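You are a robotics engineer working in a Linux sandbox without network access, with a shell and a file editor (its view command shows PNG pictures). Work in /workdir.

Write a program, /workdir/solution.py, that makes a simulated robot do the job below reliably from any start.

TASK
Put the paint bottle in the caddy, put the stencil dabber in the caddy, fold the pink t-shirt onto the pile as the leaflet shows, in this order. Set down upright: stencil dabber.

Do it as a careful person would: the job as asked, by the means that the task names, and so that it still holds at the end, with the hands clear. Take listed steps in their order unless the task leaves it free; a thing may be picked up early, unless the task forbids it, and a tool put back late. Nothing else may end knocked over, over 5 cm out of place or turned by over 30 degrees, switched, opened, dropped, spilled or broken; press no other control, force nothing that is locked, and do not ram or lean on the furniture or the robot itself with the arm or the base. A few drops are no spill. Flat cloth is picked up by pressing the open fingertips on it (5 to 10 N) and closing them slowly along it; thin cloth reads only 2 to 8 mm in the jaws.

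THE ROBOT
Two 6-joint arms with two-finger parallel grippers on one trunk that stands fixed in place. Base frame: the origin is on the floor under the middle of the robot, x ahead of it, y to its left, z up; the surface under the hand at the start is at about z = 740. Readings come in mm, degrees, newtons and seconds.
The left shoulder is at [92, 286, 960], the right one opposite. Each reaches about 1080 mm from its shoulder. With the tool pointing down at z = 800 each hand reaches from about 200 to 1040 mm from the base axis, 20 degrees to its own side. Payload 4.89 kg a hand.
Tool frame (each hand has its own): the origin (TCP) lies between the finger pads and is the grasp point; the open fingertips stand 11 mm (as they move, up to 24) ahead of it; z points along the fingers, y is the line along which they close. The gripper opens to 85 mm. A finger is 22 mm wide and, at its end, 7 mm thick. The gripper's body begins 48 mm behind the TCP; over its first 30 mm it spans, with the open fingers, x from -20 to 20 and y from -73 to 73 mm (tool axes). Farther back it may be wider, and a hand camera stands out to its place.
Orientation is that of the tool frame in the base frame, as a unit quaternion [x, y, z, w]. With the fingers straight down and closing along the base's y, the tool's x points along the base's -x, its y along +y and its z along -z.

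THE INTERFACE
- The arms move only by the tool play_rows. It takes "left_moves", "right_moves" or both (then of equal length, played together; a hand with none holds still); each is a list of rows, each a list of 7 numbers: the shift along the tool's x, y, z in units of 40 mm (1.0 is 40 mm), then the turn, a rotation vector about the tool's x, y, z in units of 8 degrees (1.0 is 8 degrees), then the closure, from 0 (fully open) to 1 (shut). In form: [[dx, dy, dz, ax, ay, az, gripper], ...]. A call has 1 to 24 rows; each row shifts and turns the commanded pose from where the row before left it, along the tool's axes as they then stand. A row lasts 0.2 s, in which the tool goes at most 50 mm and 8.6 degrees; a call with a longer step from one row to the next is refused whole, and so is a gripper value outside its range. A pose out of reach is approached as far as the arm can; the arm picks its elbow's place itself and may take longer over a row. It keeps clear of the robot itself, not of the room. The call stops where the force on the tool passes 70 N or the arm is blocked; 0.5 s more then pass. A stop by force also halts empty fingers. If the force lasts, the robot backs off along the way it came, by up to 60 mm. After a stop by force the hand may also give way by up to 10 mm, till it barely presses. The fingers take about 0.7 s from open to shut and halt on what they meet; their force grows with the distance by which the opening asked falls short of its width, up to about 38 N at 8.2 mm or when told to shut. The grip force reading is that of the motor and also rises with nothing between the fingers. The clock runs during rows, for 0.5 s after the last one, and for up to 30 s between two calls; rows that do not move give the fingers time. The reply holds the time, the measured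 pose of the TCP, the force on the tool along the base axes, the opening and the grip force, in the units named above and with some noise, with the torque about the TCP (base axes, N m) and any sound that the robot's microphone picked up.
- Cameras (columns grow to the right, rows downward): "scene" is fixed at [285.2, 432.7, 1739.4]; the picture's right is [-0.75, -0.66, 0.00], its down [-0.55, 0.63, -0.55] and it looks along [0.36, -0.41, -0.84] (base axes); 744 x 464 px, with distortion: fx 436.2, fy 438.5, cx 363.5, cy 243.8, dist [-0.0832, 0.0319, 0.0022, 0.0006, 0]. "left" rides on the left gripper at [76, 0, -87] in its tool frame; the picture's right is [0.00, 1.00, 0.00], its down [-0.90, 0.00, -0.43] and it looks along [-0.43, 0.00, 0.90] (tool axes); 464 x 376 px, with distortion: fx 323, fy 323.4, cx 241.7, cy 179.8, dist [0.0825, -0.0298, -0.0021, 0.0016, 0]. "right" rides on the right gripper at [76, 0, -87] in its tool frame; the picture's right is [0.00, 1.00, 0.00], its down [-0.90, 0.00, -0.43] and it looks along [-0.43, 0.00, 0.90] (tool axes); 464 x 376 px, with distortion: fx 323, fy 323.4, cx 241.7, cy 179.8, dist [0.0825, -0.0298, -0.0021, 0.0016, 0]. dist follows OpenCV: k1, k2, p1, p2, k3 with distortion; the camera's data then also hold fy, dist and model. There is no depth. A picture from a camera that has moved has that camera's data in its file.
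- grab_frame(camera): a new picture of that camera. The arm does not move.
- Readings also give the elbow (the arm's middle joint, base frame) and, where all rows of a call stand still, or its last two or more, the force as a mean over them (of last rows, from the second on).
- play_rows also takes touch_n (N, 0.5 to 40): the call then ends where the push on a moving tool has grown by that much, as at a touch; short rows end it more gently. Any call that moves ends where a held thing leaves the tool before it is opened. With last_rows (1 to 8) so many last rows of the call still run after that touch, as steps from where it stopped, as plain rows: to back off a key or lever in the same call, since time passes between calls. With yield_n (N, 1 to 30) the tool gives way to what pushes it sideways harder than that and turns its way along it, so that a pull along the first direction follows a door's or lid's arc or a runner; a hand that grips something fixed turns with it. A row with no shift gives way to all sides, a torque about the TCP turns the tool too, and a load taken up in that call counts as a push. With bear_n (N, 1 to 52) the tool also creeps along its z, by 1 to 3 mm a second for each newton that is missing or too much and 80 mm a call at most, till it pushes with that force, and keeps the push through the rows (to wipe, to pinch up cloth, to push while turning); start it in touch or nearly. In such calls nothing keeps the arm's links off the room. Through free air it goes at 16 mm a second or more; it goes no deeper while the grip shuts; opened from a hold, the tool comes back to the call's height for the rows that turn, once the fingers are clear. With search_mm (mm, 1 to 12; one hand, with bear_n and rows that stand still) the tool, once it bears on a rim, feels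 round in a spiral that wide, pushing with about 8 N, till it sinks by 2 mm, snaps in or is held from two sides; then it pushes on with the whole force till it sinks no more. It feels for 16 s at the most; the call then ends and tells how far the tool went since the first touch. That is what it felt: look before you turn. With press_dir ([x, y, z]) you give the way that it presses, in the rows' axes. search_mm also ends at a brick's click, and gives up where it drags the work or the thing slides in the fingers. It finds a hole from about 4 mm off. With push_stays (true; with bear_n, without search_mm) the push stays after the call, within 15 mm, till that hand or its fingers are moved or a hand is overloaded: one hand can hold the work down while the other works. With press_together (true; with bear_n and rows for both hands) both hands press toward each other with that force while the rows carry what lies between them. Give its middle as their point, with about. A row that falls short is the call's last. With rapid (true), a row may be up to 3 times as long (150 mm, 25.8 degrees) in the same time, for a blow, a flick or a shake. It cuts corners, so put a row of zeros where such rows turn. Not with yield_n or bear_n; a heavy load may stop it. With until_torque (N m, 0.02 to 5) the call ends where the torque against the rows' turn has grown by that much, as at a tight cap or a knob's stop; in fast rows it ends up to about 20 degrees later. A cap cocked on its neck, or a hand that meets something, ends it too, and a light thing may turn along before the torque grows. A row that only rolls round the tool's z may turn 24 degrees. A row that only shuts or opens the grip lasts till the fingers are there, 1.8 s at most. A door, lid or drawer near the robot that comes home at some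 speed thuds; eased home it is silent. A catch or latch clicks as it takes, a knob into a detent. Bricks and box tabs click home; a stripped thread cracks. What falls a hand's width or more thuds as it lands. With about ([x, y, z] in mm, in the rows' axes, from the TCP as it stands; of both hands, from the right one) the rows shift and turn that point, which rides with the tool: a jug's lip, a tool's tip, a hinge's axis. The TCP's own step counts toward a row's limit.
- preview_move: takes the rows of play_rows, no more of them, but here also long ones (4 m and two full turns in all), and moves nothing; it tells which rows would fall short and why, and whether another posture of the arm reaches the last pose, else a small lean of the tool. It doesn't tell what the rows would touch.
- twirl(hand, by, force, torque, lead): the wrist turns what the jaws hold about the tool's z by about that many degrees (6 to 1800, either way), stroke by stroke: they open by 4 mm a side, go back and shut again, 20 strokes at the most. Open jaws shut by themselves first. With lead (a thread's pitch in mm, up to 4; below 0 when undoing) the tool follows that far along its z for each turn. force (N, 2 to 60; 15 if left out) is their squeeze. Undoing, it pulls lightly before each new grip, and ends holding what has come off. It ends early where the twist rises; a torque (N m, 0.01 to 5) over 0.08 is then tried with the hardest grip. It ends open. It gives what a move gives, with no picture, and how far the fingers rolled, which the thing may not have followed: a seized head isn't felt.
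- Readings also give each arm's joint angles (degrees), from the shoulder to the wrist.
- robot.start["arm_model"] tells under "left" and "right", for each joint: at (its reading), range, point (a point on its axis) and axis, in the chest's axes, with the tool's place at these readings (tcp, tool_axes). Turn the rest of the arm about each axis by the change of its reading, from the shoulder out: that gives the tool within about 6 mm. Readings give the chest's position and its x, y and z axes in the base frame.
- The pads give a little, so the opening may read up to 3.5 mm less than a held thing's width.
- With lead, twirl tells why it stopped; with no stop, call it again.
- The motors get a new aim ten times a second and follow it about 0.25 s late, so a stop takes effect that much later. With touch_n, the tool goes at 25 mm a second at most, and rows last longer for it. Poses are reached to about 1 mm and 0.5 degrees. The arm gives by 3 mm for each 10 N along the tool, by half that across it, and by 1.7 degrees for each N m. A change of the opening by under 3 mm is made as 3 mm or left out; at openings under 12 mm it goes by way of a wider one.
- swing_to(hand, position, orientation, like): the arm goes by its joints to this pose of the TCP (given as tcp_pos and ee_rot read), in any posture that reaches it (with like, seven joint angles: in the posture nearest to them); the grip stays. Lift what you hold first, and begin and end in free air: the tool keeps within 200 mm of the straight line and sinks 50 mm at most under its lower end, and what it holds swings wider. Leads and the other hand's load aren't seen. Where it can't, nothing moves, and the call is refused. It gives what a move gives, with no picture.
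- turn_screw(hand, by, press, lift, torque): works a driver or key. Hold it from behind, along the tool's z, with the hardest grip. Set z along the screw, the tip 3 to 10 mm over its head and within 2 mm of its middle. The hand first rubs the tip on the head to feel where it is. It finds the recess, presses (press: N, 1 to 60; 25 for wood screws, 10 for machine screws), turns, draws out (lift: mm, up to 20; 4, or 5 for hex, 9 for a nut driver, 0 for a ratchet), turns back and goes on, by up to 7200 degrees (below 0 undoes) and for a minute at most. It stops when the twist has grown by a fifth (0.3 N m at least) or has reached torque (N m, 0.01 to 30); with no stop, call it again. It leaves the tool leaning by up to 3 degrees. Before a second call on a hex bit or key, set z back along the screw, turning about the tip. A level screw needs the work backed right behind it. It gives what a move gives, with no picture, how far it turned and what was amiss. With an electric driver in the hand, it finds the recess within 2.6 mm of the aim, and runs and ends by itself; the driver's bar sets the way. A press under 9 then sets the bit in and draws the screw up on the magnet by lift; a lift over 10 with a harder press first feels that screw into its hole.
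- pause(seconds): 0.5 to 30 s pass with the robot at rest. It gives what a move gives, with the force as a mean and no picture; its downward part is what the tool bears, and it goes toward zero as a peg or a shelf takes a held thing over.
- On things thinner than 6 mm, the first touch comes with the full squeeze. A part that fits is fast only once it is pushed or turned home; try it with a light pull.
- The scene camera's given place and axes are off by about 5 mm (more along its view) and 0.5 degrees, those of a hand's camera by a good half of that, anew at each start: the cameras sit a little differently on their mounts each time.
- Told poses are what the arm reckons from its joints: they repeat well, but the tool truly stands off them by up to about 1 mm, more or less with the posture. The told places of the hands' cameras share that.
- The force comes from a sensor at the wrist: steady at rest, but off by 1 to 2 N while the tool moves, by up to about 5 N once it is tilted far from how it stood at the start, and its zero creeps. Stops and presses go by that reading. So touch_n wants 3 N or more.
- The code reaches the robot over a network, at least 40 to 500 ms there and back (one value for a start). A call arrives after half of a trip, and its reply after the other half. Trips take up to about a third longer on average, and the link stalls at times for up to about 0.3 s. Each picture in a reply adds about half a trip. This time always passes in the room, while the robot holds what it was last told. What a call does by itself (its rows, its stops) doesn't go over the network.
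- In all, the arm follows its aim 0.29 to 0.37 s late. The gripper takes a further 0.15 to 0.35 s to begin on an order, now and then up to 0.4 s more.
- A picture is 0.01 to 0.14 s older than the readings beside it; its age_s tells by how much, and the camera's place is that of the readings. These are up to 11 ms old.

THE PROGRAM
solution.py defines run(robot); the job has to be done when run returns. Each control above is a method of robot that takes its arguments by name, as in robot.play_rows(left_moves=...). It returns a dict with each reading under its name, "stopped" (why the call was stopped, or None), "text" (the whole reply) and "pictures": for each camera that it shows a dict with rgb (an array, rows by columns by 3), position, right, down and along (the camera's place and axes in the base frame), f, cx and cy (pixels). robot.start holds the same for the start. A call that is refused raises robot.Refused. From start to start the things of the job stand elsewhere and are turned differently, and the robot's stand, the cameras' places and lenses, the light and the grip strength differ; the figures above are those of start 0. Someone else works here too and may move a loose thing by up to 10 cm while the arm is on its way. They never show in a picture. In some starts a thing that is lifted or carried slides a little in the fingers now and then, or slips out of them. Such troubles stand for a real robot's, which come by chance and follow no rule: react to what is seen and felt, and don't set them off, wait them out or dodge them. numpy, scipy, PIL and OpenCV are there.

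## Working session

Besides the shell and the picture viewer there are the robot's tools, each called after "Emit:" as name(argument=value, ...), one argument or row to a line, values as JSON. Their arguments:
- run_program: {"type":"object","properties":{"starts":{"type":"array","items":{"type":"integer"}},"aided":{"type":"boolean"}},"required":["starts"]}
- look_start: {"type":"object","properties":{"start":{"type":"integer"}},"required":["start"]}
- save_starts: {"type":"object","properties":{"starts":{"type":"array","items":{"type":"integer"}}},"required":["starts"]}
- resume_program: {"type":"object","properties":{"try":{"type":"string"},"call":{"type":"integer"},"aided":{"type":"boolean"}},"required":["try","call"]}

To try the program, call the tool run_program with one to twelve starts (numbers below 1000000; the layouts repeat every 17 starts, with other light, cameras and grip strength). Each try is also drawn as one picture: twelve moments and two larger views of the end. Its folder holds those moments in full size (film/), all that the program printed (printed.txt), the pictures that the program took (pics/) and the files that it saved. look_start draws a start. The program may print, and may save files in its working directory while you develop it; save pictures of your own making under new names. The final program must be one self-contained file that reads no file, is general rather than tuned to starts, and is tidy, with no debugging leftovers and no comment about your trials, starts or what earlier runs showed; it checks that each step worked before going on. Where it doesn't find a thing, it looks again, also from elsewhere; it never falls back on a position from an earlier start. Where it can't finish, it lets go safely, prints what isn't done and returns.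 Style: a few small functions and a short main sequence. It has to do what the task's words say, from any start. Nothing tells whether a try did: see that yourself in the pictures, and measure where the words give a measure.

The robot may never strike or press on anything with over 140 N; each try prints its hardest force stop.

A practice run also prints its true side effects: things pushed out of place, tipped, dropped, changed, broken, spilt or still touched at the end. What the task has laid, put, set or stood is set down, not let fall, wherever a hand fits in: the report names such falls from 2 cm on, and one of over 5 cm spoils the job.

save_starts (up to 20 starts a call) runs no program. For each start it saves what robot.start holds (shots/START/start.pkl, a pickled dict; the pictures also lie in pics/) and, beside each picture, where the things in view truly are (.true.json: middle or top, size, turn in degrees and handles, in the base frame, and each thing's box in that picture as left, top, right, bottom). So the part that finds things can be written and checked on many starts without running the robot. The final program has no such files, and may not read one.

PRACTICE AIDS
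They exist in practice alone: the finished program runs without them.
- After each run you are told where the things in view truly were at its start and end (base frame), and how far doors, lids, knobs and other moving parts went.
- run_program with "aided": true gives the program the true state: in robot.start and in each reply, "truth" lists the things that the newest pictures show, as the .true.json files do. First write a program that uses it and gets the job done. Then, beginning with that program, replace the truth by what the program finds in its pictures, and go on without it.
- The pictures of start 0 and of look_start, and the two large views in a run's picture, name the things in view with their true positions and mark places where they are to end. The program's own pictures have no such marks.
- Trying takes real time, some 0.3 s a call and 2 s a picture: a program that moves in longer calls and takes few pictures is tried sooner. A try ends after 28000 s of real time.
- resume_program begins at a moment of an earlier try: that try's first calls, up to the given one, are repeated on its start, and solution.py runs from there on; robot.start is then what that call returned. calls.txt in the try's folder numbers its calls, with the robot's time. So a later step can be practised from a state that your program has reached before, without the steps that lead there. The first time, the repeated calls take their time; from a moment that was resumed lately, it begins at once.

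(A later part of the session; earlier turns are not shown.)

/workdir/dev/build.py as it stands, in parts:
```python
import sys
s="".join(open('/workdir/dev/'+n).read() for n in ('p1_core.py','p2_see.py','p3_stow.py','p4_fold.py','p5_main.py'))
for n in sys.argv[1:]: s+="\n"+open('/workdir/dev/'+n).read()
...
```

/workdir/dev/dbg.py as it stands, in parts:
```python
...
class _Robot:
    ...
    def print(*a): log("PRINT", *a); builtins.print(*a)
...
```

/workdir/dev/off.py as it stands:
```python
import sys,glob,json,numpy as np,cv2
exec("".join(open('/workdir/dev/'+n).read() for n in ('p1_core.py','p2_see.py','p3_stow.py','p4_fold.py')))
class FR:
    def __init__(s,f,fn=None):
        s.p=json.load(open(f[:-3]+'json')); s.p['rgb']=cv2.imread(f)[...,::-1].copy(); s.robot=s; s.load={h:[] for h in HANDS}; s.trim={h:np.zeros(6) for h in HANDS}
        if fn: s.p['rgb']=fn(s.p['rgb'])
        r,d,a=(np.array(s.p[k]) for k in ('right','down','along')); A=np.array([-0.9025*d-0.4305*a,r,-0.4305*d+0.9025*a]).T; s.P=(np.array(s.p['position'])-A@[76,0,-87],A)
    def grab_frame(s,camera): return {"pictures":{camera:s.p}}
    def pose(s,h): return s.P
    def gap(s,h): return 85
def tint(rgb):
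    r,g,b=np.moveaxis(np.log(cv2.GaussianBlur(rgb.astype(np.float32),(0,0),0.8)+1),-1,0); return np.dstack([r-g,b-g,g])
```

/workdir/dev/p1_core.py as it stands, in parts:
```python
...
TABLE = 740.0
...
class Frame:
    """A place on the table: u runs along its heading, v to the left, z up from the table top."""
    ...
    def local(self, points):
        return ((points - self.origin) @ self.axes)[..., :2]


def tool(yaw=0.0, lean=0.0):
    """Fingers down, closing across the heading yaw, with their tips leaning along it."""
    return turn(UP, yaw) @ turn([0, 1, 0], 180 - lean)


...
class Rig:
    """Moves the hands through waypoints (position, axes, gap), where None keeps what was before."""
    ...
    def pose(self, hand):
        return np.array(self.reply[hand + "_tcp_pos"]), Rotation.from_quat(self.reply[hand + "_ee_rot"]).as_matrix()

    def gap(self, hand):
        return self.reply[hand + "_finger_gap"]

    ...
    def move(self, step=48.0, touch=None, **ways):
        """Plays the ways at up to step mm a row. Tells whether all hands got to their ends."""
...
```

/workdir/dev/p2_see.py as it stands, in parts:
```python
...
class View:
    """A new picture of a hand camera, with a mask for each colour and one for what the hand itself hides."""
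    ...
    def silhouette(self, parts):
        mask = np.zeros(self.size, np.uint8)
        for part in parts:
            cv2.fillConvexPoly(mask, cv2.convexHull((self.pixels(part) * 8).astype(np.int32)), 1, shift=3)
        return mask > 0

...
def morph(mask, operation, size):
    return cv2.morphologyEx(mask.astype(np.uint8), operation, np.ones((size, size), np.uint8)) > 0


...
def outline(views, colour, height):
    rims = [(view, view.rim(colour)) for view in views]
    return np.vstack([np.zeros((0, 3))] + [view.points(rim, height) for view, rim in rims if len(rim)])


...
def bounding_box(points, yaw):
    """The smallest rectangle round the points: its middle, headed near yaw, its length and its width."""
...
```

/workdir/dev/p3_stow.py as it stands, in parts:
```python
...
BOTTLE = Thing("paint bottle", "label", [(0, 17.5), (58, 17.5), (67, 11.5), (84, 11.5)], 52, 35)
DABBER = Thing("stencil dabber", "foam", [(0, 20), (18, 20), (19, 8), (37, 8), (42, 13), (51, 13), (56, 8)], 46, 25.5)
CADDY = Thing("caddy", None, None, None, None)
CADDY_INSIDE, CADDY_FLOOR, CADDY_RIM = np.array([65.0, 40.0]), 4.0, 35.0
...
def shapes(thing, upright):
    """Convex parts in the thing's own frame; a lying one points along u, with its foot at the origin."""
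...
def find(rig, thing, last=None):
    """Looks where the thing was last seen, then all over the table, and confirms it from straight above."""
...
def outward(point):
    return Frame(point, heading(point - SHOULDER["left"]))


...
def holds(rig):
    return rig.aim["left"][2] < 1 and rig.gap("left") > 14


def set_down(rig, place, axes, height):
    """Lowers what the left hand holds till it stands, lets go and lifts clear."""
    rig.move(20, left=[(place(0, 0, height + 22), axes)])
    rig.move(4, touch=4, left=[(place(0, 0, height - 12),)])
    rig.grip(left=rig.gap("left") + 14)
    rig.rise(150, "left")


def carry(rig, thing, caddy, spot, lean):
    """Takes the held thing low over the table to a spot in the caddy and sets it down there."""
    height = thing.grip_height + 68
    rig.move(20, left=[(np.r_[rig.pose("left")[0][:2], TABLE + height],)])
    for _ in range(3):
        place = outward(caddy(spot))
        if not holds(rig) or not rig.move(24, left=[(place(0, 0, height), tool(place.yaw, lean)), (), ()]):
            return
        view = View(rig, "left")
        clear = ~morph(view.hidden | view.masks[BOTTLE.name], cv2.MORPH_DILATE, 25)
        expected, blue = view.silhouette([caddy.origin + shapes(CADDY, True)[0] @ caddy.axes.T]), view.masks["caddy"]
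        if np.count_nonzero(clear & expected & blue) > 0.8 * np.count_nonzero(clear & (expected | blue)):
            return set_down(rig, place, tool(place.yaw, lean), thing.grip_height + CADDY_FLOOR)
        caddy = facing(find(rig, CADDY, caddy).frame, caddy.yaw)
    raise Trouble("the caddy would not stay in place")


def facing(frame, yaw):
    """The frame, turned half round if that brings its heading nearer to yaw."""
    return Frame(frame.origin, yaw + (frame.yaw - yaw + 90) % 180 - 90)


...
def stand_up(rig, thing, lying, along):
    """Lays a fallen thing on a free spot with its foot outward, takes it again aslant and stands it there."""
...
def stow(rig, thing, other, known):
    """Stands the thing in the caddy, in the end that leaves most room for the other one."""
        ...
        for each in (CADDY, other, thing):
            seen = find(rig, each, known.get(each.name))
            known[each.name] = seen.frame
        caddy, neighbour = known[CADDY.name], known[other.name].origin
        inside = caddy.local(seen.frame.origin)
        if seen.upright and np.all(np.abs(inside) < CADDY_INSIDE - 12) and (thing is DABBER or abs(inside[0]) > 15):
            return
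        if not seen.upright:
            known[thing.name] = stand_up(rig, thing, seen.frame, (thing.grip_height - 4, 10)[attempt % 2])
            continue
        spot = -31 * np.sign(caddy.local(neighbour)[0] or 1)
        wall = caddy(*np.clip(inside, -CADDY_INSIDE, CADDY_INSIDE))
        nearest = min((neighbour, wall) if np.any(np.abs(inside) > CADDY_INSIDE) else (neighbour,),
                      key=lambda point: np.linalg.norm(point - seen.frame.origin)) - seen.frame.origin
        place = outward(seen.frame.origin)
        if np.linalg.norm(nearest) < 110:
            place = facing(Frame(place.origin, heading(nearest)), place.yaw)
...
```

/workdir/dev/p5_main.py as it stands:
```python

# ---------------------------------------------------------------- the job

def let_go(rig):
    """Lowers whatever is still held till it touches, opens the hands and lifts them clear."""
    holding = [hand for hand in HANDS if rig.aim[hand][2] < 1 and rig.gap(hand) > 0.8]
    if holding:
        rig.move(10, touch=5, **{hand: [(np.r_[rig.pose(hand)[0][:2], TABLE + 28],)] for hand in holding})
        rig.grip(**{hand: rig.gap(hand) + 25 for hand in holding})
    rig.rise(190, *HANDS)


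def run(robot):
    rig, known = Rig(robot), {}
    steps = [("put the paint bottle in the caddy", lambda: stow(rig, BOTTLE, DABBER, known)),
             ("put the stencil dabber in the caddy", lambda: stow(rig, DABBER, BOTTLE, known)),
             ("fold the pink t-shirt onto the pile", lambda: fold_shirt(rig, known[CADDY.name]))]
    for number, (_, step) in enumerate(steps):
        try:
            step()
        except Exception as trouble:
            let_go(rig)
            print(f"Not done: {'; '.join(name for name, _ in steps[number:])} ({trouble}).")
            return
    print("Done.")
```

```bash
cd /workdir/dev && cp p3_stow.py p3_062.bak && python3 - <<'E'
s=open('p3_stow.py').read()
old=s[s.index('def carry('):s.index('def facing(')]
new='''def carry(rig, thing, caddy, spot, lean):
    """Takes the held thing low over the table and sets it down at a spot in the caddy, or else back where it stood."""
    (position, axes), height = rig.pose("left"), thing.grip_height + 68
    home = Frame(position)
    rig.move(20, left=[(home(0, 0, height),)])
    for _ in range(3):
        place = outward(caddy(spot))
        if not holds(rig) or not rig.move(24, left=[(place(0, 0, height), tool(place.yaw, lean)), (), ()]):
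            break
        view = View(rig, "left")
        clear = ~morph(view.hidden | view.masks[BOTTLE.name], cv2.MORPH_DILATE, 25)
        expected, blue = view.silhouette([caddy.origin + shapes(CADDY, True)[0] @ caddy.axes.T]), view.masks["caddy"]
        if np.count_nonzero(clear & expected & blue) > 0.8 * np.count_nonzero(clear & (expected | blue)):
            return set_down(rig, place, tool(place.yaw, lean), thing.grip_height + CADDY_FLOOR)
        caddy = facing(find(rig, CADDY, caddy).frame, caddy.yaw)
    if holds(rig):
        rig.move(24, left=[(home(0, 0, height + 30), axes)])
        set_down(rig, home, axes, thing.grip_height)


'''
s=s.replace(old,new).replace("(thing.grip_height - 4, 10)[attempt % 2]","(10, thing.grip_height - 4)[attempt % 2]")
open('p3_stow.py','w').write(s)
E
cat build.py; cat dbg.py | head -40
cat > v_foot.py <<'E'

def run(robot):
    rig, known = Rig(robot), {}
    rig.aim["left"] = (*rig.pose("left"), rig.gap("left"))
    grip = rig.grip
    def loud(**gaps):
        grip(**gaps); print("grip", gaps, rig.gap("left"), rig.pose("left")[0].round())
    rig.grip = loud
    seen = find(rig, DABBER, Frame((750, -30)))
    print(seen.frame.origin, seen.frame.yaw, seen.upright)
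    stand_up(rig, DABBER, seen.frame, 10)
    stow(rig, DABBER, BOTTLE, known)
E
cat p1_core.py p2_see.py p3_stow.py p4_fold.py v_foot.py > ../solution.py
```

```text
import sys
s="".join(open('/workdir/dev/'+n).read() for n in ('p1_core.py','p2_see.py','p3_stow.py','p4_fold.py','p5_main.py'))
for n in sys.argv[1:]: s+="\n"+open('/workdir/dev/'+n).read()
compile(s,'solution.py','exec'); open('/workdir/solution.py','w').write(s); print(len(s.splitlines()),'lines')

# ======== dev wrapper
import time, pickle, builtins
_t0 = time.time(); _truth = {}; _views = []; _n = [0]
def log(*a):
    open("log.txt", "a").write(" ".join(str(np.round(x, 1).tolist()) if isinstance(x, (np.ndarray, float, np.floating)) else str(x) for x in a) + "\n")
def _wrap(name, after=None, before=None):
    f = globals()[name]
    def g(*a, **k):
        if before: before(*a, **k)
        r = f(*a, **k)
        if after: after(r, *a, **k)
        return r
    globals()[name] = g
class _Robot:
    def __init__(s, r): s.r = r; s.start = r.start; s.Refused = r.Refused; s.n = 0
    def __getattr__(s, name):
        def call(**k):
            r = getattr(s.r, name)(**k)
            if name != "preview_move" or 1: s.n += 1
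            for t in r.get("truth", []):
                if "centre" in t and (t["name"] not in _truth or "green" not in t["name"] or t["centre"][2] > 765): _truth[t["name"]] = t
            if name == "grab_frame": s.pic = r["pictures"][k["camera"]]
            if name == "play_rows" and (r["stopped"] or "short" in r["text"]) and "as much as was asked" not in r["text"]:
                log("  !! call", s.n, r["stopped"], [l for l in r["text"].splitlines() if not l.startswith(("clock", "left_", "right_", "chest")) and "joints allow" not in l], np.round(r["left_tcp_pos"]).tolist(), np.round(r["right_tcp_pos"]).tolist())
            if name == "play_rows" and max(np.hypot(*r[h + "_contact_force"][:2]) for h in HANDS) > 9:
                log("  !! side force call", s.n, _tag[0], r["left_contact_force"], r["right_contact_force"])
            return r
        return call
_vi = View.__init__
def _init(s, rig, hand):
    _vi(s, rig, hand); s.rgb = rig.robot.pic["rgb"]; _views.append(s)
    if SAVE: _store.append(dict(rig.robot.pic, pose=rig.pose(hand), gap=rig.gap(hand), truth=list(_truth.values()), trim=rig.trim[hand], hand=hand, tag=_tag[0])); pickle.dump(_store, open("store.pkl", "wb"))
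View.__init__ = _init
_store = []; _tag = [""]; SAVE = True
def state(rig, tag):
    r = rig.reply; _tag[0] = tag
    log(f"[{tag}] c{rig.robot.n} t={r['clock']:.0f} real={time.time()-_t0:.0f}", *[f"| {h[0]} {np.round(r[h+'_tcp_pos']).astype(int).tolist()} F={r[h+'_contact_force'][2]} gap={r[h+'_finger_gap']}" for h in HANDS])
def own(F):
    t = _truth.get("pink t-shirt")
```

Emit:
resume_program(
  try="063_start7006",
  call=62,
  aided=true,
)

```text
start 7006: the program ran to its end; ended at 216 s after 74 calls; force stops 0; side effects: none; picture: runs/068_start7006/film.png
truly, at the start (base frame, mm): paint bottle middle [561.0, 17.0, 782.0], turned -84.0 degrees; caddy top [627.0, 176.0, 744.0], turned 94.0 degrees; stencil dabber middle [796.0, 16.0, 768.0], turned -172.0 degrees; pink t-shirt middle [775.0, -293.0, 742.0], its own corners (two of the hem, then the upper outer ends) [[551.0, -469.0, 742.0], [537.0, -137.0, 742.0], [879.0, -36.0, 743.0], [901.0, -540.0, 743.0]], the middle of its top edge [978.0, -284.0, 742.0], 100% lying open; caddy middle [627.0, 176.0, 757.0], turned 94.0 degrees
truly, at the end (base frame, mm): paint bottle middle [597.0, 173.0, 786.0], turned -70.0 degrees; caddy top [627.0, 176.0, 744.0], turned 94.0 degrees; stencil dabber middle [657.0, 179.0, 772.0], turned -112.0 degrees; pink t-shirt middle [775.0, -293.0, 742.0], its own corners (two of the hem, then the upper outer ends) [[551.0, -469.0, 742.0], [536.0, -137.0, 742.0], [879.0, -36.0, 743.0], [901.0, -540.0, 743.0]], the middle of its top edge [978.0, -284.0, 742.0], 100% lying open; caddy middle [627.0, 176.0, 757.0], turned 94.0 degrees; folded green t-shirt middle [691.0, -671.0, 771.0], turned -77.0 degrees
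[770.55762361 -34.18978899 740.        ] 239.5900814603772 False
grip {'left': 0.0} 39.1 [767. -43. 763.]
grip {'left': 53.1} 52.8 [866. 234. 762.]
grip {'left': 0.0} 25.5 [822. 243. 767.]
grip {'left': 39.5} 39.9 [807. 247. 798.]
grip {'left': 0.0} 25.5 [809. 243. 786.]
grip {'left': 39.5} 39.5 [658. 179. 790.]
grip {'left': 50} 50.9 [658. 179. 890.]
```

```bash
cd /workdir/dev && cat > v_back.py <<'E'

def run(robot):
    rig, known = Rig(robot), {}
    rig.aim["left"] = (*rig.pose("left"), 0.0)
    carry(rig, DABBER, Frame((1150, 150)), 0, 0)
    rig.grip(left=max(rig.aim["left"][2], 50))
    seen = find(rig, DABBER, Frame((796, 16)))
    print(seen.frame.origin, seen.upright)
E
cat p1_core.py p2_see.py p3_stow.py p4_fold.py v_back.py > ../solution.py
```

```text
(no output)
```

Emit:
resume_program(
  try="063_start7006",
  call=60,
  aided=true,
)

```text
start 7006: the program ran to its end; ended at 104 s after 13 calls; force stops 0; side effects: none; picture: runs/069_start7006/film.png
truly, at the start (base frame, mm): paint bottle middle [561.0, 17.0, 782.0], turned -84.0 degrees; caddy top [627.0, 176.0, 744.0], turned 94.0 degrees; stencil dabber middle [796.0, 16.0, 768.0], turned -172.0 degrees; pink t-shirt middle [775.0, -293.0, 742.0], its own corners (two of the hem, then the upper outer ends) [[551.0, -469.0, 742.0], [537.0, -137.0, 742.0], [879.0, -36.0, 743.0], [901.0, -540.0, 743.0]], the middle of its top edge [978.0, -284.0, 742.0], 100% lying open; caddy middle [627.0, 176.0, 757.0], turned 94.0 degrees
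truly, at the end (base frame, mm): paint bottle middle [597.0, 173.0, 786.0], turned -70.0 degrees; caddy top [627.0, 176.0, 744.0], turned 94.0 degrees; stencil dabber middle [796.0, 14.0, 768.0], turned -172.0 degrees; pink t-shirt middle [775.0, -293.0, 742.0], its own corners (two of the hem, then the upper outer ends) [[551.0, -469.0, 742.0], [537.0, -137.0, 742.0], [879.0, -36.0, 743.0], [901.0, -540.0, 743.0]], the middle of its top edge [978.0, -284.0, 742.0], 100% lying open; caddy middle [627.0, 176.0, 757.0], turned 94.0 degrees; folded green t-shirt middle [691.0, -671.0, 771.0], turned -77.0 degrees
[796.71880758  14.51946063 740.        ] True
```

```bash
cd /workdir/dev && python3 build.py && cp ../solution.py good_070.py
```

```text
1003 lines
```

Emit:
run_program(
  starts=[7016,7017,7018,7019,7020,7023,7033,7034,7035,7036,7037,7043],
)

```text
start 7016: the program ran to its end; ended at 446 s after 258 calls; force stops 0; side effects: none; picture: runs/070_start7016/film.png
truly, at the start (base frame, mm): paint bottle middle [727.0, 120.0, 782.0], turned 29.0 degrees; caddy top [929.0, 136.0, 744.0], turned -121.0 degrees; stencil dabber middle [638.0, 185.0, 768.0], turned 38.0 degrees; pink t-shirt middle [807.0, -239.0, 742.0], its own corners (two of the hem, then the upper outer ends) [[565.0, -390.0, 742.0], [587.0, -57.0, 742.0], [938.0, 6.0, 743.0], [905.0, -498.0, 743.0]], the middle of its top edge [1009.0, -252.0, 742.0], 100% lying open
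truly, at the end (base frame, mm): paint bottle middle [956.0, 119.0, 786.0], turned 46.0 degrees; stencil dabber middle [903.0, 150.0, 772.0], turned 43.0 degrees; pink t-shirt middle [754.0, -678.0, 792.0], its own corners (two of the hem, then the upper outer ends) [[859.0, -692.0, 793.0], [848.0, -728.0, 792.0], [796.0, -619.0, 793.0], [760.0, -738.0, 794.0]], the middle of its top edge [862.0, -715.0, 793.0], 27% lying open; folded green t-shirt middle [761.0, -680.0, 771.0], turned -108.0 degrees; folded green t-shirt middle [757.0, -687.0, 750.0], turned -110.0 degrees
Done.

start 7017: the program ran to its end; ended at 479 s after 268 calls; force stops 0; side effects: none; picture: runs/070_start7017/film.png
truly, at the start (base frame, mm): paint bottle middle [736.0, 265.0, 782.0], turned 92.0 degrees; caddy top [638.0, 82.0, 744.0], turned -101.0 degrees; stencil dabber middle [507.0, 74.0, 768.0], turned 70.0 degrees; pink t-shirt middle [740.0, -184.0, 742.0], its own corners (two of the hem, then the upper outer ends) [[501.0, -339.0, 742.0], [517.0, -7.0, 742.0], [867.0, 62.0, 743.0], [842.0, -442.0, 743.0]], the middle of its top edge [943.0, -194.0, 742.0], 100% lying open; caddy middle [638.0, 82.0, 757.0], turned -101.0 degrees; folded green t-shirt middle [747.0, -562.0, 771.0], turned -86.0 degrees; folded green t-shirt middle [749.0, -569.0, 750.0], turned -89.0 degrees
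truly, at the end (base frame, mm): paint bottle middle [669.0, 74.0, 786.0], turned 75.0 degrees; caddy top [638.0, 82.0, 744.0], turned -101.0 degrees; stencil dabber middle [607.0, 86.0, 772.0], turned 51.0 degrees; pink t-shirt middle [741.0, -565.0, 792.0], its own corners (two of the hem, then the upper outer ends) [[849.0, -526.0, 786.0], [849.0, -591.0, 788.0], [768.0, -509.0, 791.0], [771.0, -622.0, 795.0]], the middle of its top edge [851.0, -559.0, 786.0], 27% lying open; folded green t-shirt middle [747.0, -562.0, 771.0], turned -86.0 degrees; folded green t-shirt middle [749.0, -569.0, 750.0], turned -89.0 degrees
Done.

start 7018: the program ran to its end; ended at 485 s after 265 calls; force stops 0; side effects: none; picture: runs/070_start7018/film.png
truly, at the start (base frame, mm): paint bottle middle [590.0, 193.0, 782.0], turned 23.0 degrees; caddy top [786.0, 160.0, 744.0], turned -80.0 degrees; stencil dabber middle [590.0, 97.0, 768.0], turned -157.0 degrees; pink t-shirt middle [775.0, -248.0, 742.0], its own corners (two of the hem, then the upper outer ends) [[544.0, -416.0, 742.0], [543.0, -83.0, 742.0], [889.0, 5.0, 743.0], [891.0, -500.0, 743.0]], the middle of its top edge [978.0, -247.0, 742.0], 100% lying open; caddy middle [786.0, 160.0, 757.0], turned -80.0 degrees; folded green t-shirt middle [750.0, -681.0, 771.0], turned -89.0 degrees
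truly, at the end (base frame, mm): paint bottle middle [819.0, 169.0, 786.0], turned 96.0 degrees; caddy top [786.0, 160.0, 744.0], turned -80.0 degrees; stencil dabber middle [754.0, 159.0, 772.0], turned -146.0 degrees; pink t-shirt middle [740.0, -682.0, 792.0], its own corners (two of the hem, then the upper outer ends) [[847.0, -656.0, 788.0], [849.0, -714.0, 788.0], [764.0, -613.0, 791.0], [770.0, -741.0, 795.0]], the middle of its top edge [854.0, -685.0, 786.0], 27% lying open; folded green t-shirt middle [750.0, -681.0, 771.0], turned -89.0 degrees; folded green t-shirt middle [750.0, -690.0, 750.0], turned -91.0 degrees
Done.

start 7019: the program ran to its end; ended at 493 s after 270 calls; force stops 0; side effects: none; picture: runs/070_start7019/film.png
truly, at the start (base frame, mm): paint bottle middle [683.0, 88.0, 782.0], turned 102.0 degrees; caddy top [881.0, 116.0, 744.0], turned -57.0 degrees; stencil dabber middle [548.0, 73.0, 768.0], turned 51.0 degrees; pink t-shirt middle [776.0, -230.0, 742.0], its own corners (two of the hem, then the upper outer ends) [[545.0, -397.0, 742.0], [545.0, -64.0, 742.0], [891.0, 22.0, 743.0], [891.0, -482.0, 743.0]], the middle of its top edge [979.0, -230.0, 742.0], 100% lying open
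truly, at the end (base frame, mm): paint bottle middle [907.0, 130.0, 786.0], turned 111.0 degrees; caddy top [881.0, 116.0, 744.0], turned -57.0 degrees; stencil dabber middle [852.0, 97.0, 772.0], turned 64.0 degrees; pink t-shirt middle [719.0, -677.0, 792.0], its own corners (two of the hem, then the upper outer ends) [[822.0, -684.0, 791.0], [813.0, -720.0, 791.0], [745.0, -631.0, 790.0], [735.0, -751.0, 794.0]], the middle of its top edge [827.0, -709.0, 786.0], 26% lying open
Done.

start 7020: the program ran to its end; ended at 415 s after 239 calls; force stops 0; side effects: none; picture: runs/070_start7020/film.png
truly, at the start (base frame, mm): paint bottle middle [738.0, 209.0, 782.0], turned 51.0 degrees; caddy top [880.0, 299.0, 744.0], turned -43.0 degrees; stencil dabber middle [617.0, 258.0, 768.0], turned -5.0 degrees; pink t-shirt middle [840.0, -117.0, 742.0], its own corners (two of the hem, then the upper outer ends) [[613.0, -289.0, 742.0], [605.0, 44.0, 742.0], [949.0, 138.0, 743.0], [961.0, -367.0, 743.0]], the middle of its top edge [1043.0, -112.0, 742.0], 100% lying open
truly, at the end (base frame, mm): paint bottle middle [897.0, 320.0, 786.0], turned 0.0 degrees; caddy top [880.0, 299.0, 744.0], turned -43.0 degrees; stencil dabber middle [856.0, 275.0, 772.0], turned -1.0 degrees; pink t-shirt middle [812.0, -547.0, 792.0], its own corners (two of the hem, then the upper outer ends) [[912.0, -500.0, 787.0], [919.0, -554.0, 789.0], [824.0, -487.0, 791.0], [852.0, -603.0, 795.0]], the middle of its top edge [923.0, -527.0, 785.0], 27% lying open; folded green t-shirt middle [817.0, -545.0, 771.0], turned -80.0 degrees; folded green t-shirt middle [819.0, -547.0, 750.0], turned -83.0 degrees
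Done.

start 7023: the program ran to its end; ended at 520 s after 245 calls; force stops 0; side effects: none; picture: runs/070_start7023/film.png
truly, at the start (base frame, mm): paint bottle middle [561.0, 17.0, 782.0], turned -84.0 degrees; caddy top [627.0, 176.0, 744.0], turned 94.0 degrees; stencil dabber middle [796.0, 16.0, 768.0], turned -172.0 degrees; pink t-shirt middle [775.0, -293.0, 742.0], its own corners (two of the hem, then the upper outer ends) [[551.0, -469.0, 742.0], [537.0, -137.0, 742.0], [879.0, -36.0, 743.0], [901.0, -540.0, 743.0]], the middle of its top edge [978.0, -284.0, 742.0], 100% lying open; caddy middle [627.0, 176.0, 757.0], turned 94.0 degrees; folded green t-shirt middle [691.0, -671.0, 771.0], turned -77.0 degrees; folded green t-shirt middle [694.0, -673.0, 750.0], turned -80.0 degrees
truly, at the end (base frame, mm): paint bottle middle [596.0, 174.0, 786.0], turned -70.0 degrees; caddy top [627.0, 176.0, 744.0], turned 94.0 degrees; stencil dabber middle [658.0, 177.0, 772.0], turned -165.0 degrees; pink t-shirt middle [682.0, -672.0, 793.0], its own corners (two of the hem, then the upper outer ends) [[773.0, -603.0, 790.0], [792.0, -666.0, 789.0], [686.0, -604.0, 792.0], [718.0, -717.0, 795.0]], the middle of its top edge [795.0, -656.0, 789.0], 27% lying open; folded green t-shirt middle [692.0, -671.0, 771.0], turned -77.0 degrees; folded green t-shirt middle [694.0, -673.0, 750.0], turned -80.0 degrees; caddy middle [627.0, 176.0, 757.0], turned 94.0 degrees
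Done.

start 7033: the program ran to its end; ended at 376 s after 213 calls; force stops 0; side effects: none; picture: runs/070_start7033/film.png
truly, at the start (base frame, mm): paint bottle middle [727.0, 120.0, 782.0], turned 29.0 degrees; caddy top [929.0, 136.0, 744.0], turned -121.0 degrees; stencil dabber middle [638.0, 185.0, 768.0], turned 38.0 degrees; pink t-shirt middle [807.0, -239.0, 742.0], its own corners (two of the hem, then the upper outer ends) [[565.0, -390.0, 742.0], [587.0, -57.0, 742.0], [938.0, 6.0, 743.0], [905.0, -498.0, 743.0]], the middle of its top edge [1009.0, -252.0, 742.0], 100% lying open; caddy middle [929.0, 136.0, 757.0], turned -121.0 degrees; folded green t-shirt middle [761.0, -680.0, 771.0], turned -108.0 degrees
truly, at the end (base frame, mm): paint bottle middle [953.0, 122.0, 786.0], turned 46.0 degrees; caddy top [929.0, 136.0, 744.0], turned -121.0 degrees; stencil dabber middle [902.0, 153.0, 772.0], turned 43.0 degrees; pink t-shirt middle [818.0, -134.0, 747.0], its own corners (two of the hem, then the upper outer ends) [[598.0, -149.0, 756.0], [594.0, -137.0, 760.0], [929.0, -181.0, 761.0], [929.0, -70.0, 751.0]], the middle of its top edge [1015.0, -126.0, 742.0], 50% lying open; caddy middle [929.0, 136.0, 757.0], turned -121.0 degrees; leaflet middle [1222.0, -263.0, 873.0], turned -91.0 degrees
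Not done: fold the pink t-shirt onto the pile (the shirt would not slide to the table's edge).

start 7034: the program ran to its end; ended at 456 s after 269 calls; force stops 0; side effects: none; picture: runs/070_start7034/film.png
truly, at the start (base frame, mm): paint bottle middle [736.0, 265.0, 782.0], turned 92.0 degrees; caddy top [638.0, 82.0, 744.0], turned -101.0 degrees; stencil dabber middle [507.0, 74.0, 768.0], turned 70.0 degrees; pink t-shirt middle [740.0, -184.0, 742.0], its own corners (two of the hem, then the upper outer ends) [[501.0, -339.0, 742.0], [517.0, -7.0, 742.0], [867.0, 62.0, 743.0], [842.0, -442.0, 743.0]], the middle of its top edge [943.0, -194.0, 742.0], 100% lying open; folded green t-shirt middle [747.0, -562.0, 771.0], turned -86.0 degrees; folded green t-shirt middle [749.0, -569.0, 750.0], turned -89.0 degrees; caddy middle [638.0, 82.0, 757.0], turned -101.0 degrees
truly, at the end (base frame, mm): paint bottle middle [668.0, 80.0, 786.0], turned 75.0 degrees; caddy top [638.0, 82.0, 744.0], turned -101.0 degrees; stencil dabber middle [607.0, 92.0, 772.0], turned 50.0 degrees; pink t-shirt middle [740.0, -566.0, 793.0], its own corners (two of the hem, then the upper outer ends) [[847.0, -536.0, 789.0], [836.0, -609.0, 796.0], [764.0, -511.0, 796.0], [771.0, -621.0, 794.0]], the middle of its top edge [852.0, -558.0, 792.0], 26% lying open
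Done.

start 7035: the program ran to its end; ended at 439 s after 254 calls; force stops 0; side effects: none; picture: runs/070_start7035/film.png
truly, at the start (base frame, mm): paint bottle middle [590.0, 193.0, 782.0], turned 23.0 degrees; caddy top [786.0, 160.0, 744.0], turned -80.0 degrees; stencil dabber middle [590.0, 97.0, 768.0], turned -157.0 degrees; pink t-shirt middle [775.0, -248.0, 742.0], its own corners (two of the hem, then the upper outer ends) [[544.0, -416.0, 742.0], [543.0, -83.0, 742.0], [889.0, 5.0, 743.0], [891.0, -500.0, 743.0]], the middle of its top edge [978.0, -247.0, 742.0], 100% lying open; caddy middle [786.0, 160.0, 757.0], turned -80.0 degrees
truly, at the end (base frame, mm): paint bottle middle [812.0, 165.0, 786.0], turned 94.0 degrees; caddy top [786.0, 160.0, 744.0], turned -80.0 degrees; stencil dabber middle [751.0, 155.0, 772.0], turned -146.0 degrees; pink t-shirt middle [744.0, -682.0, 792.0], its own corners (two of the hem, then the upper outer ends) [[854.0, -647.0, 787.0], [850.0, -706.0, 789.0], [767.0, -621.0, 791.0], [767.0, -742.0, 794.0]], the middle of its top edge [856.0, -679.0, 785.0], 27% lying open; folded green t-shirt middle [750.0, -681.0, 771.0], turned -89.0 degrees; folded green t-shirt middle [750.0, -690.0, 750.0], turned -91.0 degrees
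Done.

start 7036: the program ran to its end; ended at 552 s after 267 calls; force stops 0; side effects: none; picture: runs/070_start7036/film.png
truly, at the start (base frame, mm): paint bottle middle [683.0, 88.0, 782.0], turned 102.0 degrees; caddy top [881.0, 116.0, 744.0], turned -57.0 degrees; stencil dabber middle [548.0, 73.0, 768.0], turned 51.0 degrees; pink t-shirt middle [776.0, -230.0, 742.0], its own corners (two of the hem, then the upper outer ends) [[544.0, -397.0, 742.0], [545.0, -64.0, 742.0], [891.0, 22.0, 743.0], [891.0, -483.0, 743.0]], the middle of its top edge [979.0, -230.0, 742.0], 100% lying open
truly, at the end (base frame, mm): paint bottle middle [906.0, 134.0, 786.0], turned 111.0 degrees; caddy top [881.0, 116.0, 744.0], turned -57.0 degrees; stencil dabber middle [852.0, 102.0, 772.0], turned 65.0 degrees; pink t-shirt middle [717.0, -673.0, 792.0], its own corners (two of the hem, then the upper outer ends) [[827.0, -661.0, 788.0], [815.0, -719.0, 788.0], [760.0, -619.0, 792.0], [737.0, -743.0, 794.0]], the middle of its top edge [828.0, -700.0, 785.0], 26% lying open; folded green t-shirt middle [721.0, -688.0, 750.0], turned -107.0 degrees
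Done.

start 7037: the program ran to its end; ended at 430 s after 238 calls; force stops 0; side effects: none; picture: runs/070_start7037/film.png
truly, at the start (base frame, mm): paint bottle middle [738.0, 209.0, 782.0], turned 51.0 degrees; caddy top [880.0, 299.0, 744.0], turned -43.0 degrees; stencil dabber middle [617.0, 258.0, 768.0], turned -5.0 degrees; pink t-shirt middle [840.0, -117.0, 742.0], its own corners (two of the hem, then the upper outer ends) [[613.0, -289.0, 742.0], [605.0, 44.0, 742.0], [949.0, 138.0, 743.0], [961.0, -367.0, 743.0]], the middle of its top edge [1043.0, -112.0, 742.0], 100% lying open; caddy middle [880.0, 299.0, 757.0], turned -43.0 degrees
truly, at the end (base frame, mm): paint bottle middle [901.0, 320.0, 786.0], turned 0.0 degrees; caddy top [880.0, 299.0, 744.0], turned -43.0 degrees; stencil dabber middle [857.0, 275.0, 772.0], turned 0.0 degrees; pink t-shirt middle [809.0, -548.0, 792.0], its own corners (two of the hem, then the upper outer ends) [[909.0, -502.0, 788.0], [913.0, -562.0, 791.0], [821.0, -488.0, 791.0], [849.0, -606.0, 795.0]], the middle of its top edge [922.0, -529.0, 783.0], 27% lying open; folded green t-shirt middle [817.0, -545.0, 771.0], turned -80.0 degrees; folded green t-shirt middle [819.0, -547.0, 750.0], turned -83.0 degrees
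Done.

start 7043: the program ran to its end; ended at 485 s after 266 calls; force stops 0; side effects: none; picture: runs/070_start7043/film.png
truly, at the start (base frame, mm): paint bottle middle [565.0, 165.0, 782.0], turned -171.0 degrees; caddy top [704.0, 136.0, 744.0], turned 44.0 degrees; stencil dabber middle [630.0, -24.0, 768.0], turned -109.0 degrees; pink t-shirt middle [776.0, -230.0, 742.0], its own corners (two of the hem, then the upper outer ends) [[544.0, -397.0, 742.0], [545.0, -64.0, 742.0], [891.0, 22.0, 743.0], [891.0, -483.0, 743.0]], the middle of its top edge [979.0, -230.0, 742.0], 100% lying open; caddy middle [704.0, 136.0, 757.0], turned 44.0 degrees
truly, at the end (base frame, mm): paint bottle middle [682.0, 159.0, 786.0], turned 175.0 degrees; caddy top [704.0, 136.0, 744.0], turned 44.0 degrees; stencil dabber middle [724.0, 114.0, 772.0], turned -96.0 degrees; pink t-shirt middle [752.0, -619.0, 792.0], its own corners (two of the hem, then the upper outer ends) [[835.0, -552.0, 791.0], [859.0, -605.0, 789.0], [761.0, -554.0, 792.0], [796.0, -672.0, 795.0]], the middle of its top edge [860.0, -582.0, 784.0], 28% lying open
Done.
```

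```bash
cd /workdir && dev/F 070
```

```text
7016 L12 size 228x184 yaw 0 edges off [0, 3, 4, -1] Done.
7017 L13 size 227x190 yaw -1 edges off [-2, -8, 4, -2] Done.
7018 L14 size 224x182 yaw -1 edges off [-4, -2, 1, 2] Done.
7019 L15 size 226x184 yaw -0 edges off [0, 1, 3, -3] Done.
7020 L16 size 218x181 yaw 1 edges off [1, -1, 2, -2] Done.
7023 L2 size 226x190 yaw 1 edges off [-3, 0, 5, 7] Done.
7033 no end view Not done: fold the pink t-shirt onto the pile (the shirt would not slide to the table's edge).
7034 L13 size 219x177 yaw -1 edges off [-2, -3, 6, -5] Done.
7035 L14 size 222x180 yaw -1 edges off [-1, 0, 6, -1] Done.
7036 L15 size 224x180 yaw 1 edges off [-2, 6, 4, 3] Done.
7037 L16 size 222x182 yaw -1 edges off [-2, -2, 1, 0] Done.
7043 L5 size 223x186 yaw 1 edges off [-2, -1, 4, 3] Done.
```

View /tmp/m.png

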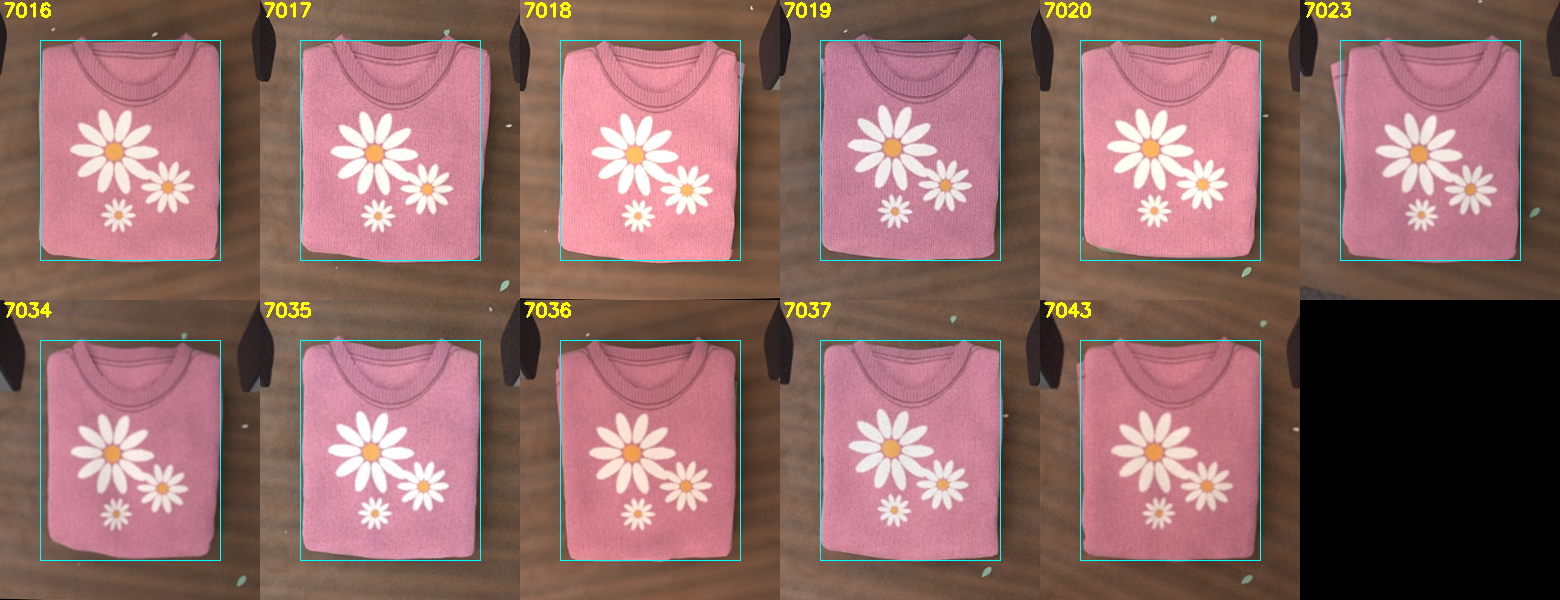

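```bash
cd /workdir/runs/070_start7033/pics && python3 - <<'E'
import cv2,numpy as np,glob
fs=sorted(glob.glob('*_right.png'))[-20:]
ims=[]
for f in fs:
    im=cv2.resize(cv2.imread(f),None,fx=.8,fy=.8,interpolation=cv2.INTER_AREA); cv2.putText(im,f[:3],(4,20),0,.7,(0,255,255),2); ims.append(im)
cv2.imwrite('/tmp/a.png',np.vstack([np.hstack(ims[k:k+5]) for k in range(0,20,5)]))
E
grep -n grab ../calls.txt | tail -22 | cut -d: -f2 | tr '\n' ';'
```

```text
100 152.3 s grab_frame;102 155.2 s grab_frame;110 172.6 s grab_frame;112 175.2 s grab_frame;120 191.8 s grab_frame;122 194.7 s grab_frame;136 223.3 s grab_frame;138 226.1 s grab_frame;152 255.3 s grab_frame;154 258.1 s grab_frame;156 260.9 s grab_frame;158 263.8 s grab_frame;166 281.6 s grab_frame;168 284.4 s grab_frame;176 303.8 s grab_frame;178 306.4 s grab_frame;186 323.4 s grab_frame;188 326.0 s grab_frame;196 343.0 s grab_frame;198 345.6 s grab_frame;206 362.6 s grab_frame;208 365.3 s grab_frame;
```

View /tmp/a.png

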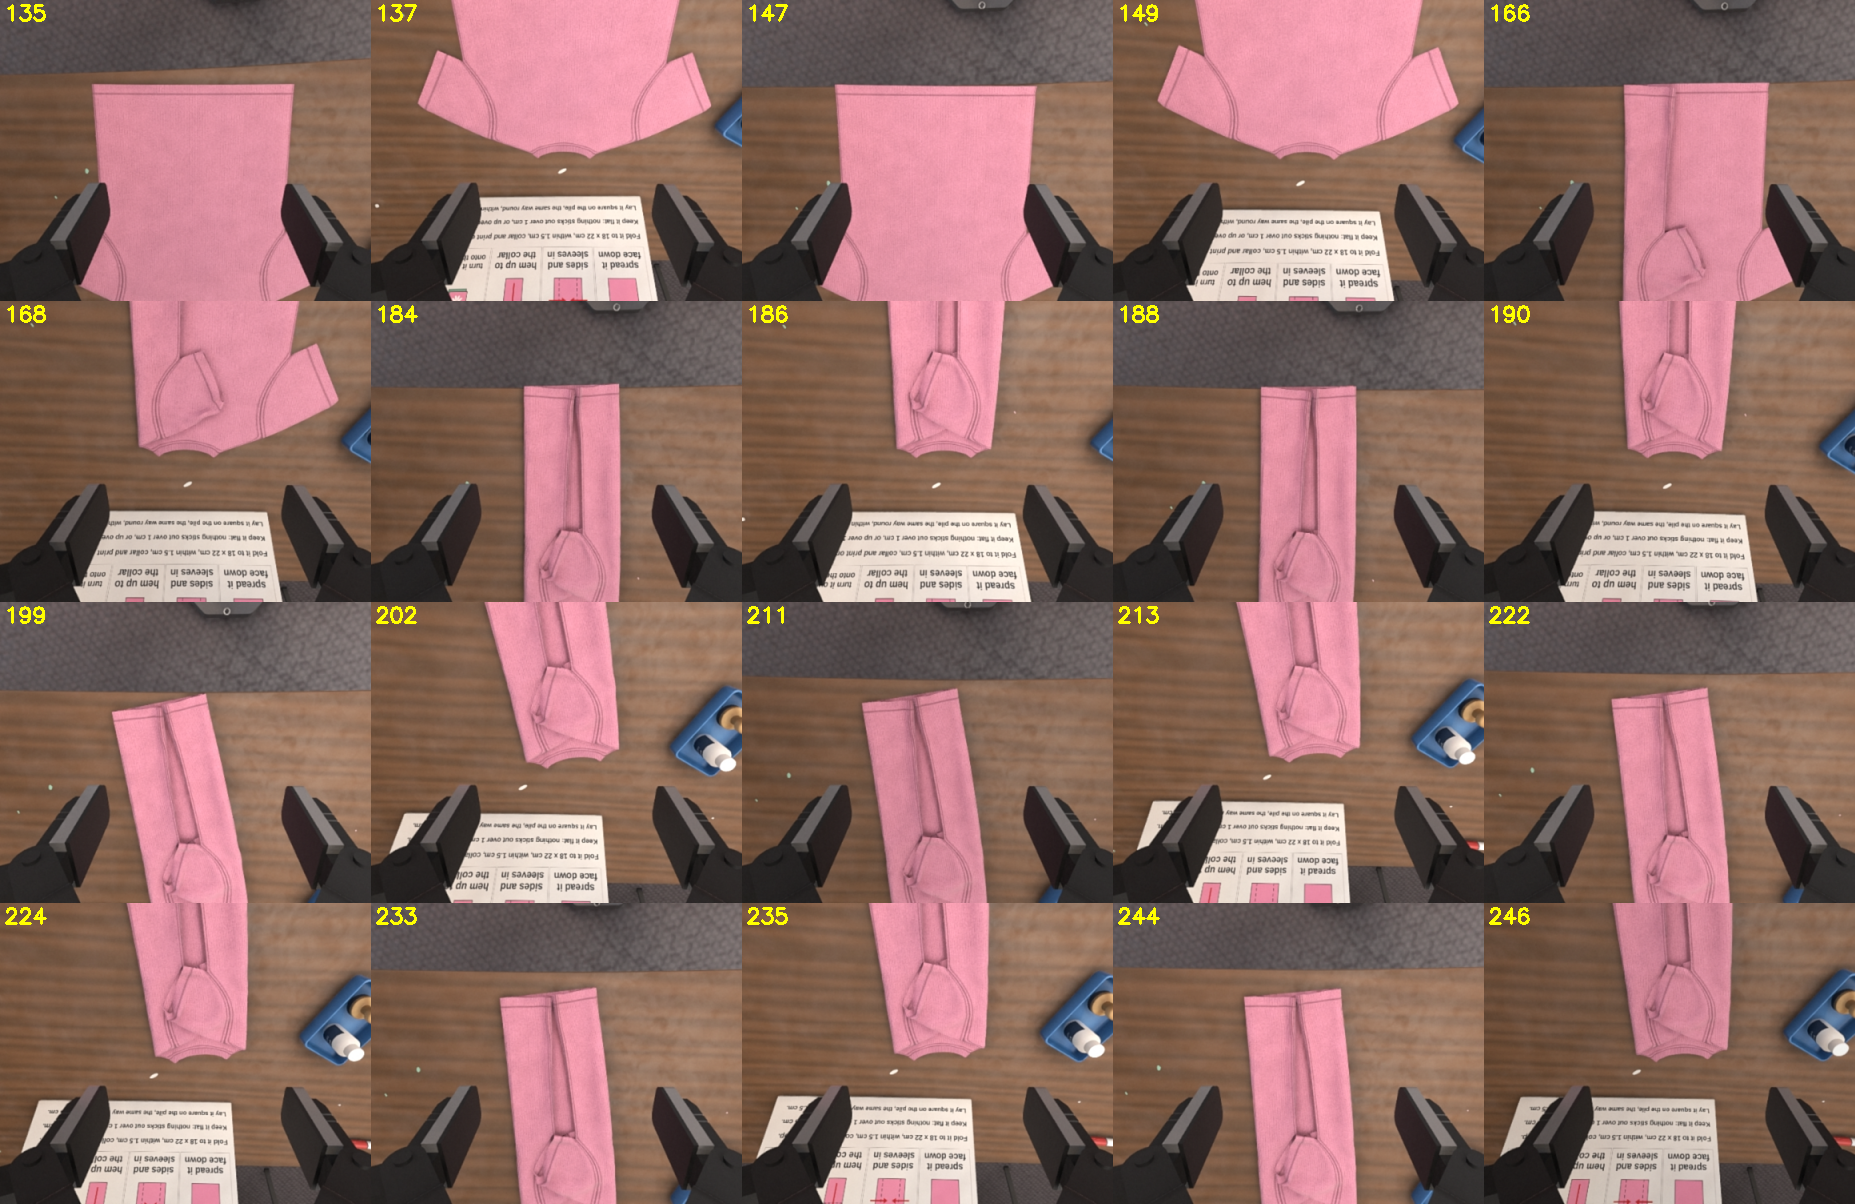

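```bash
cd /workdir/dev && cat > t14.py <<'E'
from off import *
from multiprocessing import Pool
def ends(points,box,length,a=40,b=65):
    u,v=box.local(points).T; u=u+length/2
    return [(v[m].min(),v[m].max()) if (m:=np.abs(u-at)<22).any() else (0,0) for at in (a,length/2,length-b)]
def job(d):
    fs=sorted(glob.glob(d+'/pics/*_right.png'))[1:]; V=[View(FR(f),'right') for f in fs]; out=[]
    for k in range(len(V)-1):
        if abs(V[k].eye[2]-TABLE-440)<5 and abs(V[k+1].eye[2]-TABLE-440)<5 and V[k].eye[0]<V[k+1].eye[0]:
            p=outline(V[k:k+2],'pink',6)
            if len(p)<150: continue
            box,l,w=bounding_box(p,0)
            if l>380 and w<230: out.append((d.split('runs/')[1],fs[k][-13:-10],box.yaw,l,w,ends(p,box,l)))
    return out
if __name__=='__main__':
    for o in Pool(8).map(job,sorted(glob.glob('/workdir/runs/070_*')+glob.glob('/workdir/runs/063_*'))):
        for n,f,y,l,w,e in (o if '7033' in o[0][0] else o[-1:]):
            print(n,f,f"yaw {y:5.1f} {l:.0f}x{w:.0f} spot {w/2-13:.0f}",' | '.join(f"{a:4.0f} {b:3.0f} mid {(a+b)/2:3.0f} w {b-a:.0f}" for a,b in e))
E
python3 t14.py
```

```text
063_start7004 200 yaw   1.2 448x184 spot 79  -88  88 mid  -0 w 176 |  -90  91 mid   1 w 181 |  -92  91 mid  -0 w 184
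063_start7005 220 yaw   0.2 442x180 spot 77  -88  86 mid  -1 w 174 |  -89  88 mid  -1 w 177 |  -90  90 mid   0 w 180
063_start7006 326 yaw   0.2 445x181 spot 77  -88  90 mid   1 w 178 |  -90  89 mid  -0 w 179 |  -89  89 mid  -0 w 179
063_start7007 209 yaw   0.2 444x180 spot 77  -90  86 mid  -2 w 176 |  -90  89 mid  -0 w 179 |  -89  89 mid  -0 w 178
063_start7008 215 yaw   0.1 446x185 spot 80  -85  87 mid   1 w 172 |  -91  92 mid   1 w 183 |  -93  92 mid  -0 w 185
063_start7009 223 yaw   1.7 445x189 spot 81  -85  88 mid   1 w 173 |  -91  93 mid   1 w 184 |  -94  94 mid  -0 w 189
063_start7010 224 yaw   0.3 446x183 spot 79  -91  91 mid  -0 w 182 |  -91  90 mid  -0 w 181 |  -92  92 mid  -0 w 183
063_start7011 203 yaw   0.9 445x176 spot 75  -88  86 mid  -1 w 174 |  -87  86 mid  -0 w 173 |  -88  87 mid  -0 w 175
063_start7012 208 yaw  -0.2 442x183 spot 79  -86  81 mid  -2 w 168 |  -92  90 mid  -1 w 182 |  -92  91 mid  -0 w 183
063_start7013 198 yaw   0.9 442x183 spot 79  -85  84 mid  -1 w 170 |  -89  87 mid  -1 w 176 |  -92  92 mid  -0 w 183
063_start7014 199 yaw   0.9 444x186 spot 80  -84  84 mid   0 w 168 |  -88  89 mid   0 w 178 |  -93  92 mid  -0 w 185
063_start7015 199 yaw  -0.5 444x183 spot 79  -85  84 mid  -1 w 169 |  -92  87 mid  -2 w 179 |  -92  91 mid  -0 w 183
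070_start7016 222 yaw   0.6 445x186 spot 80  -89  82 mid  -3 w 170 |  -91  89 mid  -1 w 181 |  -93  93 mid  -0 w 186
070_start7017 222 yaw  -0.5 445x189 spot 82  -91  80 mid  -5 w 170 |  -94  90 mid  -2 w 184 |  -95  95 mid  -0 w 189
070_start7018 234 yaw  -0.2 445x182 spot 78  -84  88 mid   2 w 172 |  -90  89 mid  -1 w 179 |  -91  91 mid  -0 w 182
070_start7019 236 yaw  -0.4 446x185 spot 80  -93  77 mid  -8 w 170 |  -93  88 mid  -2 w 181 |  -93  93 mid   0 w 185
070_start7020 202 yaw  -0.5 442x183 spot 79  -87  81 mid  -3 w 168 |  -89  90 mid   0 w 179 |  -92  92 mid  -0 w 183
070_start7023 214 yaw   0.9 445x180 spot 77  -86  84 mid  -1 w 171 |  -89  89 mid  -0 w 178 |  -90  89 mid  -1 w 179
070_start7033 184 yaw  -0.8 446x180 spot 77  -84  78 mid  -3 w 162 |  -86  88 mid   1 w 174 |  -90  90 mid   0 w 180
070_start7033 188 yaw  -0.9 445x180 spot 77  -84  77 mid  -4 w 161 |  -87  87 mid   0 w 174 |  -90  90 mid  -0 w 180
070_start7033 199 yaw   8.8 442x182 spot 78  -91  74 mid  -9 w 164 |  -90  87 mid  -2 w 177 |  -90  91 mid   1 w 181
070_start7033 211 yaw   6.1 441x181 spot 78  -91  74 mid  -8 w 165 |  -89  88 mid  -1 w 177 |  -91  91 mid  -0 w 181
070_start7033 222 yaw   4.3 441x181 spot 77  -90  74 mid  -8 w 164 |  -90  87 mid  -1 w 177 |  -90  90 mid  -0 w 181
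070_start7033 233 yaw   4.2 440x182 spot 78  -86  78 mid  -4 w 164 |  -89  89 mid  -0 w 177 |  -90  90 mid  -0 w 181
070_start7033 244 yaw   3.3 441x182 spot 78  -86  78 mid  -4 w 164 |  -89  89 mid  -0 w 178 |  -91  90 mid  -0 w 181
070_start7034 222 yaw  -0.0 442x184 spot 79  -87  79 mid  -4 w 167 |  -89  88 mid  -0 w 177 |  -92  92 mid   0 w 184
070_start7035 219 yaw   0.4 442x181 spot 78  -89  83 mid  -3 w 171 |  -90  89 mid  -1 w 179 |  -91  91 mid   0 w 181
070_start7036 237 yaw  -0.9 444x182 spot 78  -86  81 mid  -3 w 167 |  -87  87 mid   0 w 174 |  -91  91 mid   0 w 182
070_start7037 200 yaw  -0.0 444x184 spot 79  -91  89 mid  -1 w 180 |  -91  92 mid   0 w 183 |  -92  91 mid  -0 w 183
070_start7043 233 yaw  -1.5 445x187 spot 80  -91  85 mid  -3 w 176 |  -93  90 mid  -2 w 183 |  -93  93 mid  -0 w 186
```

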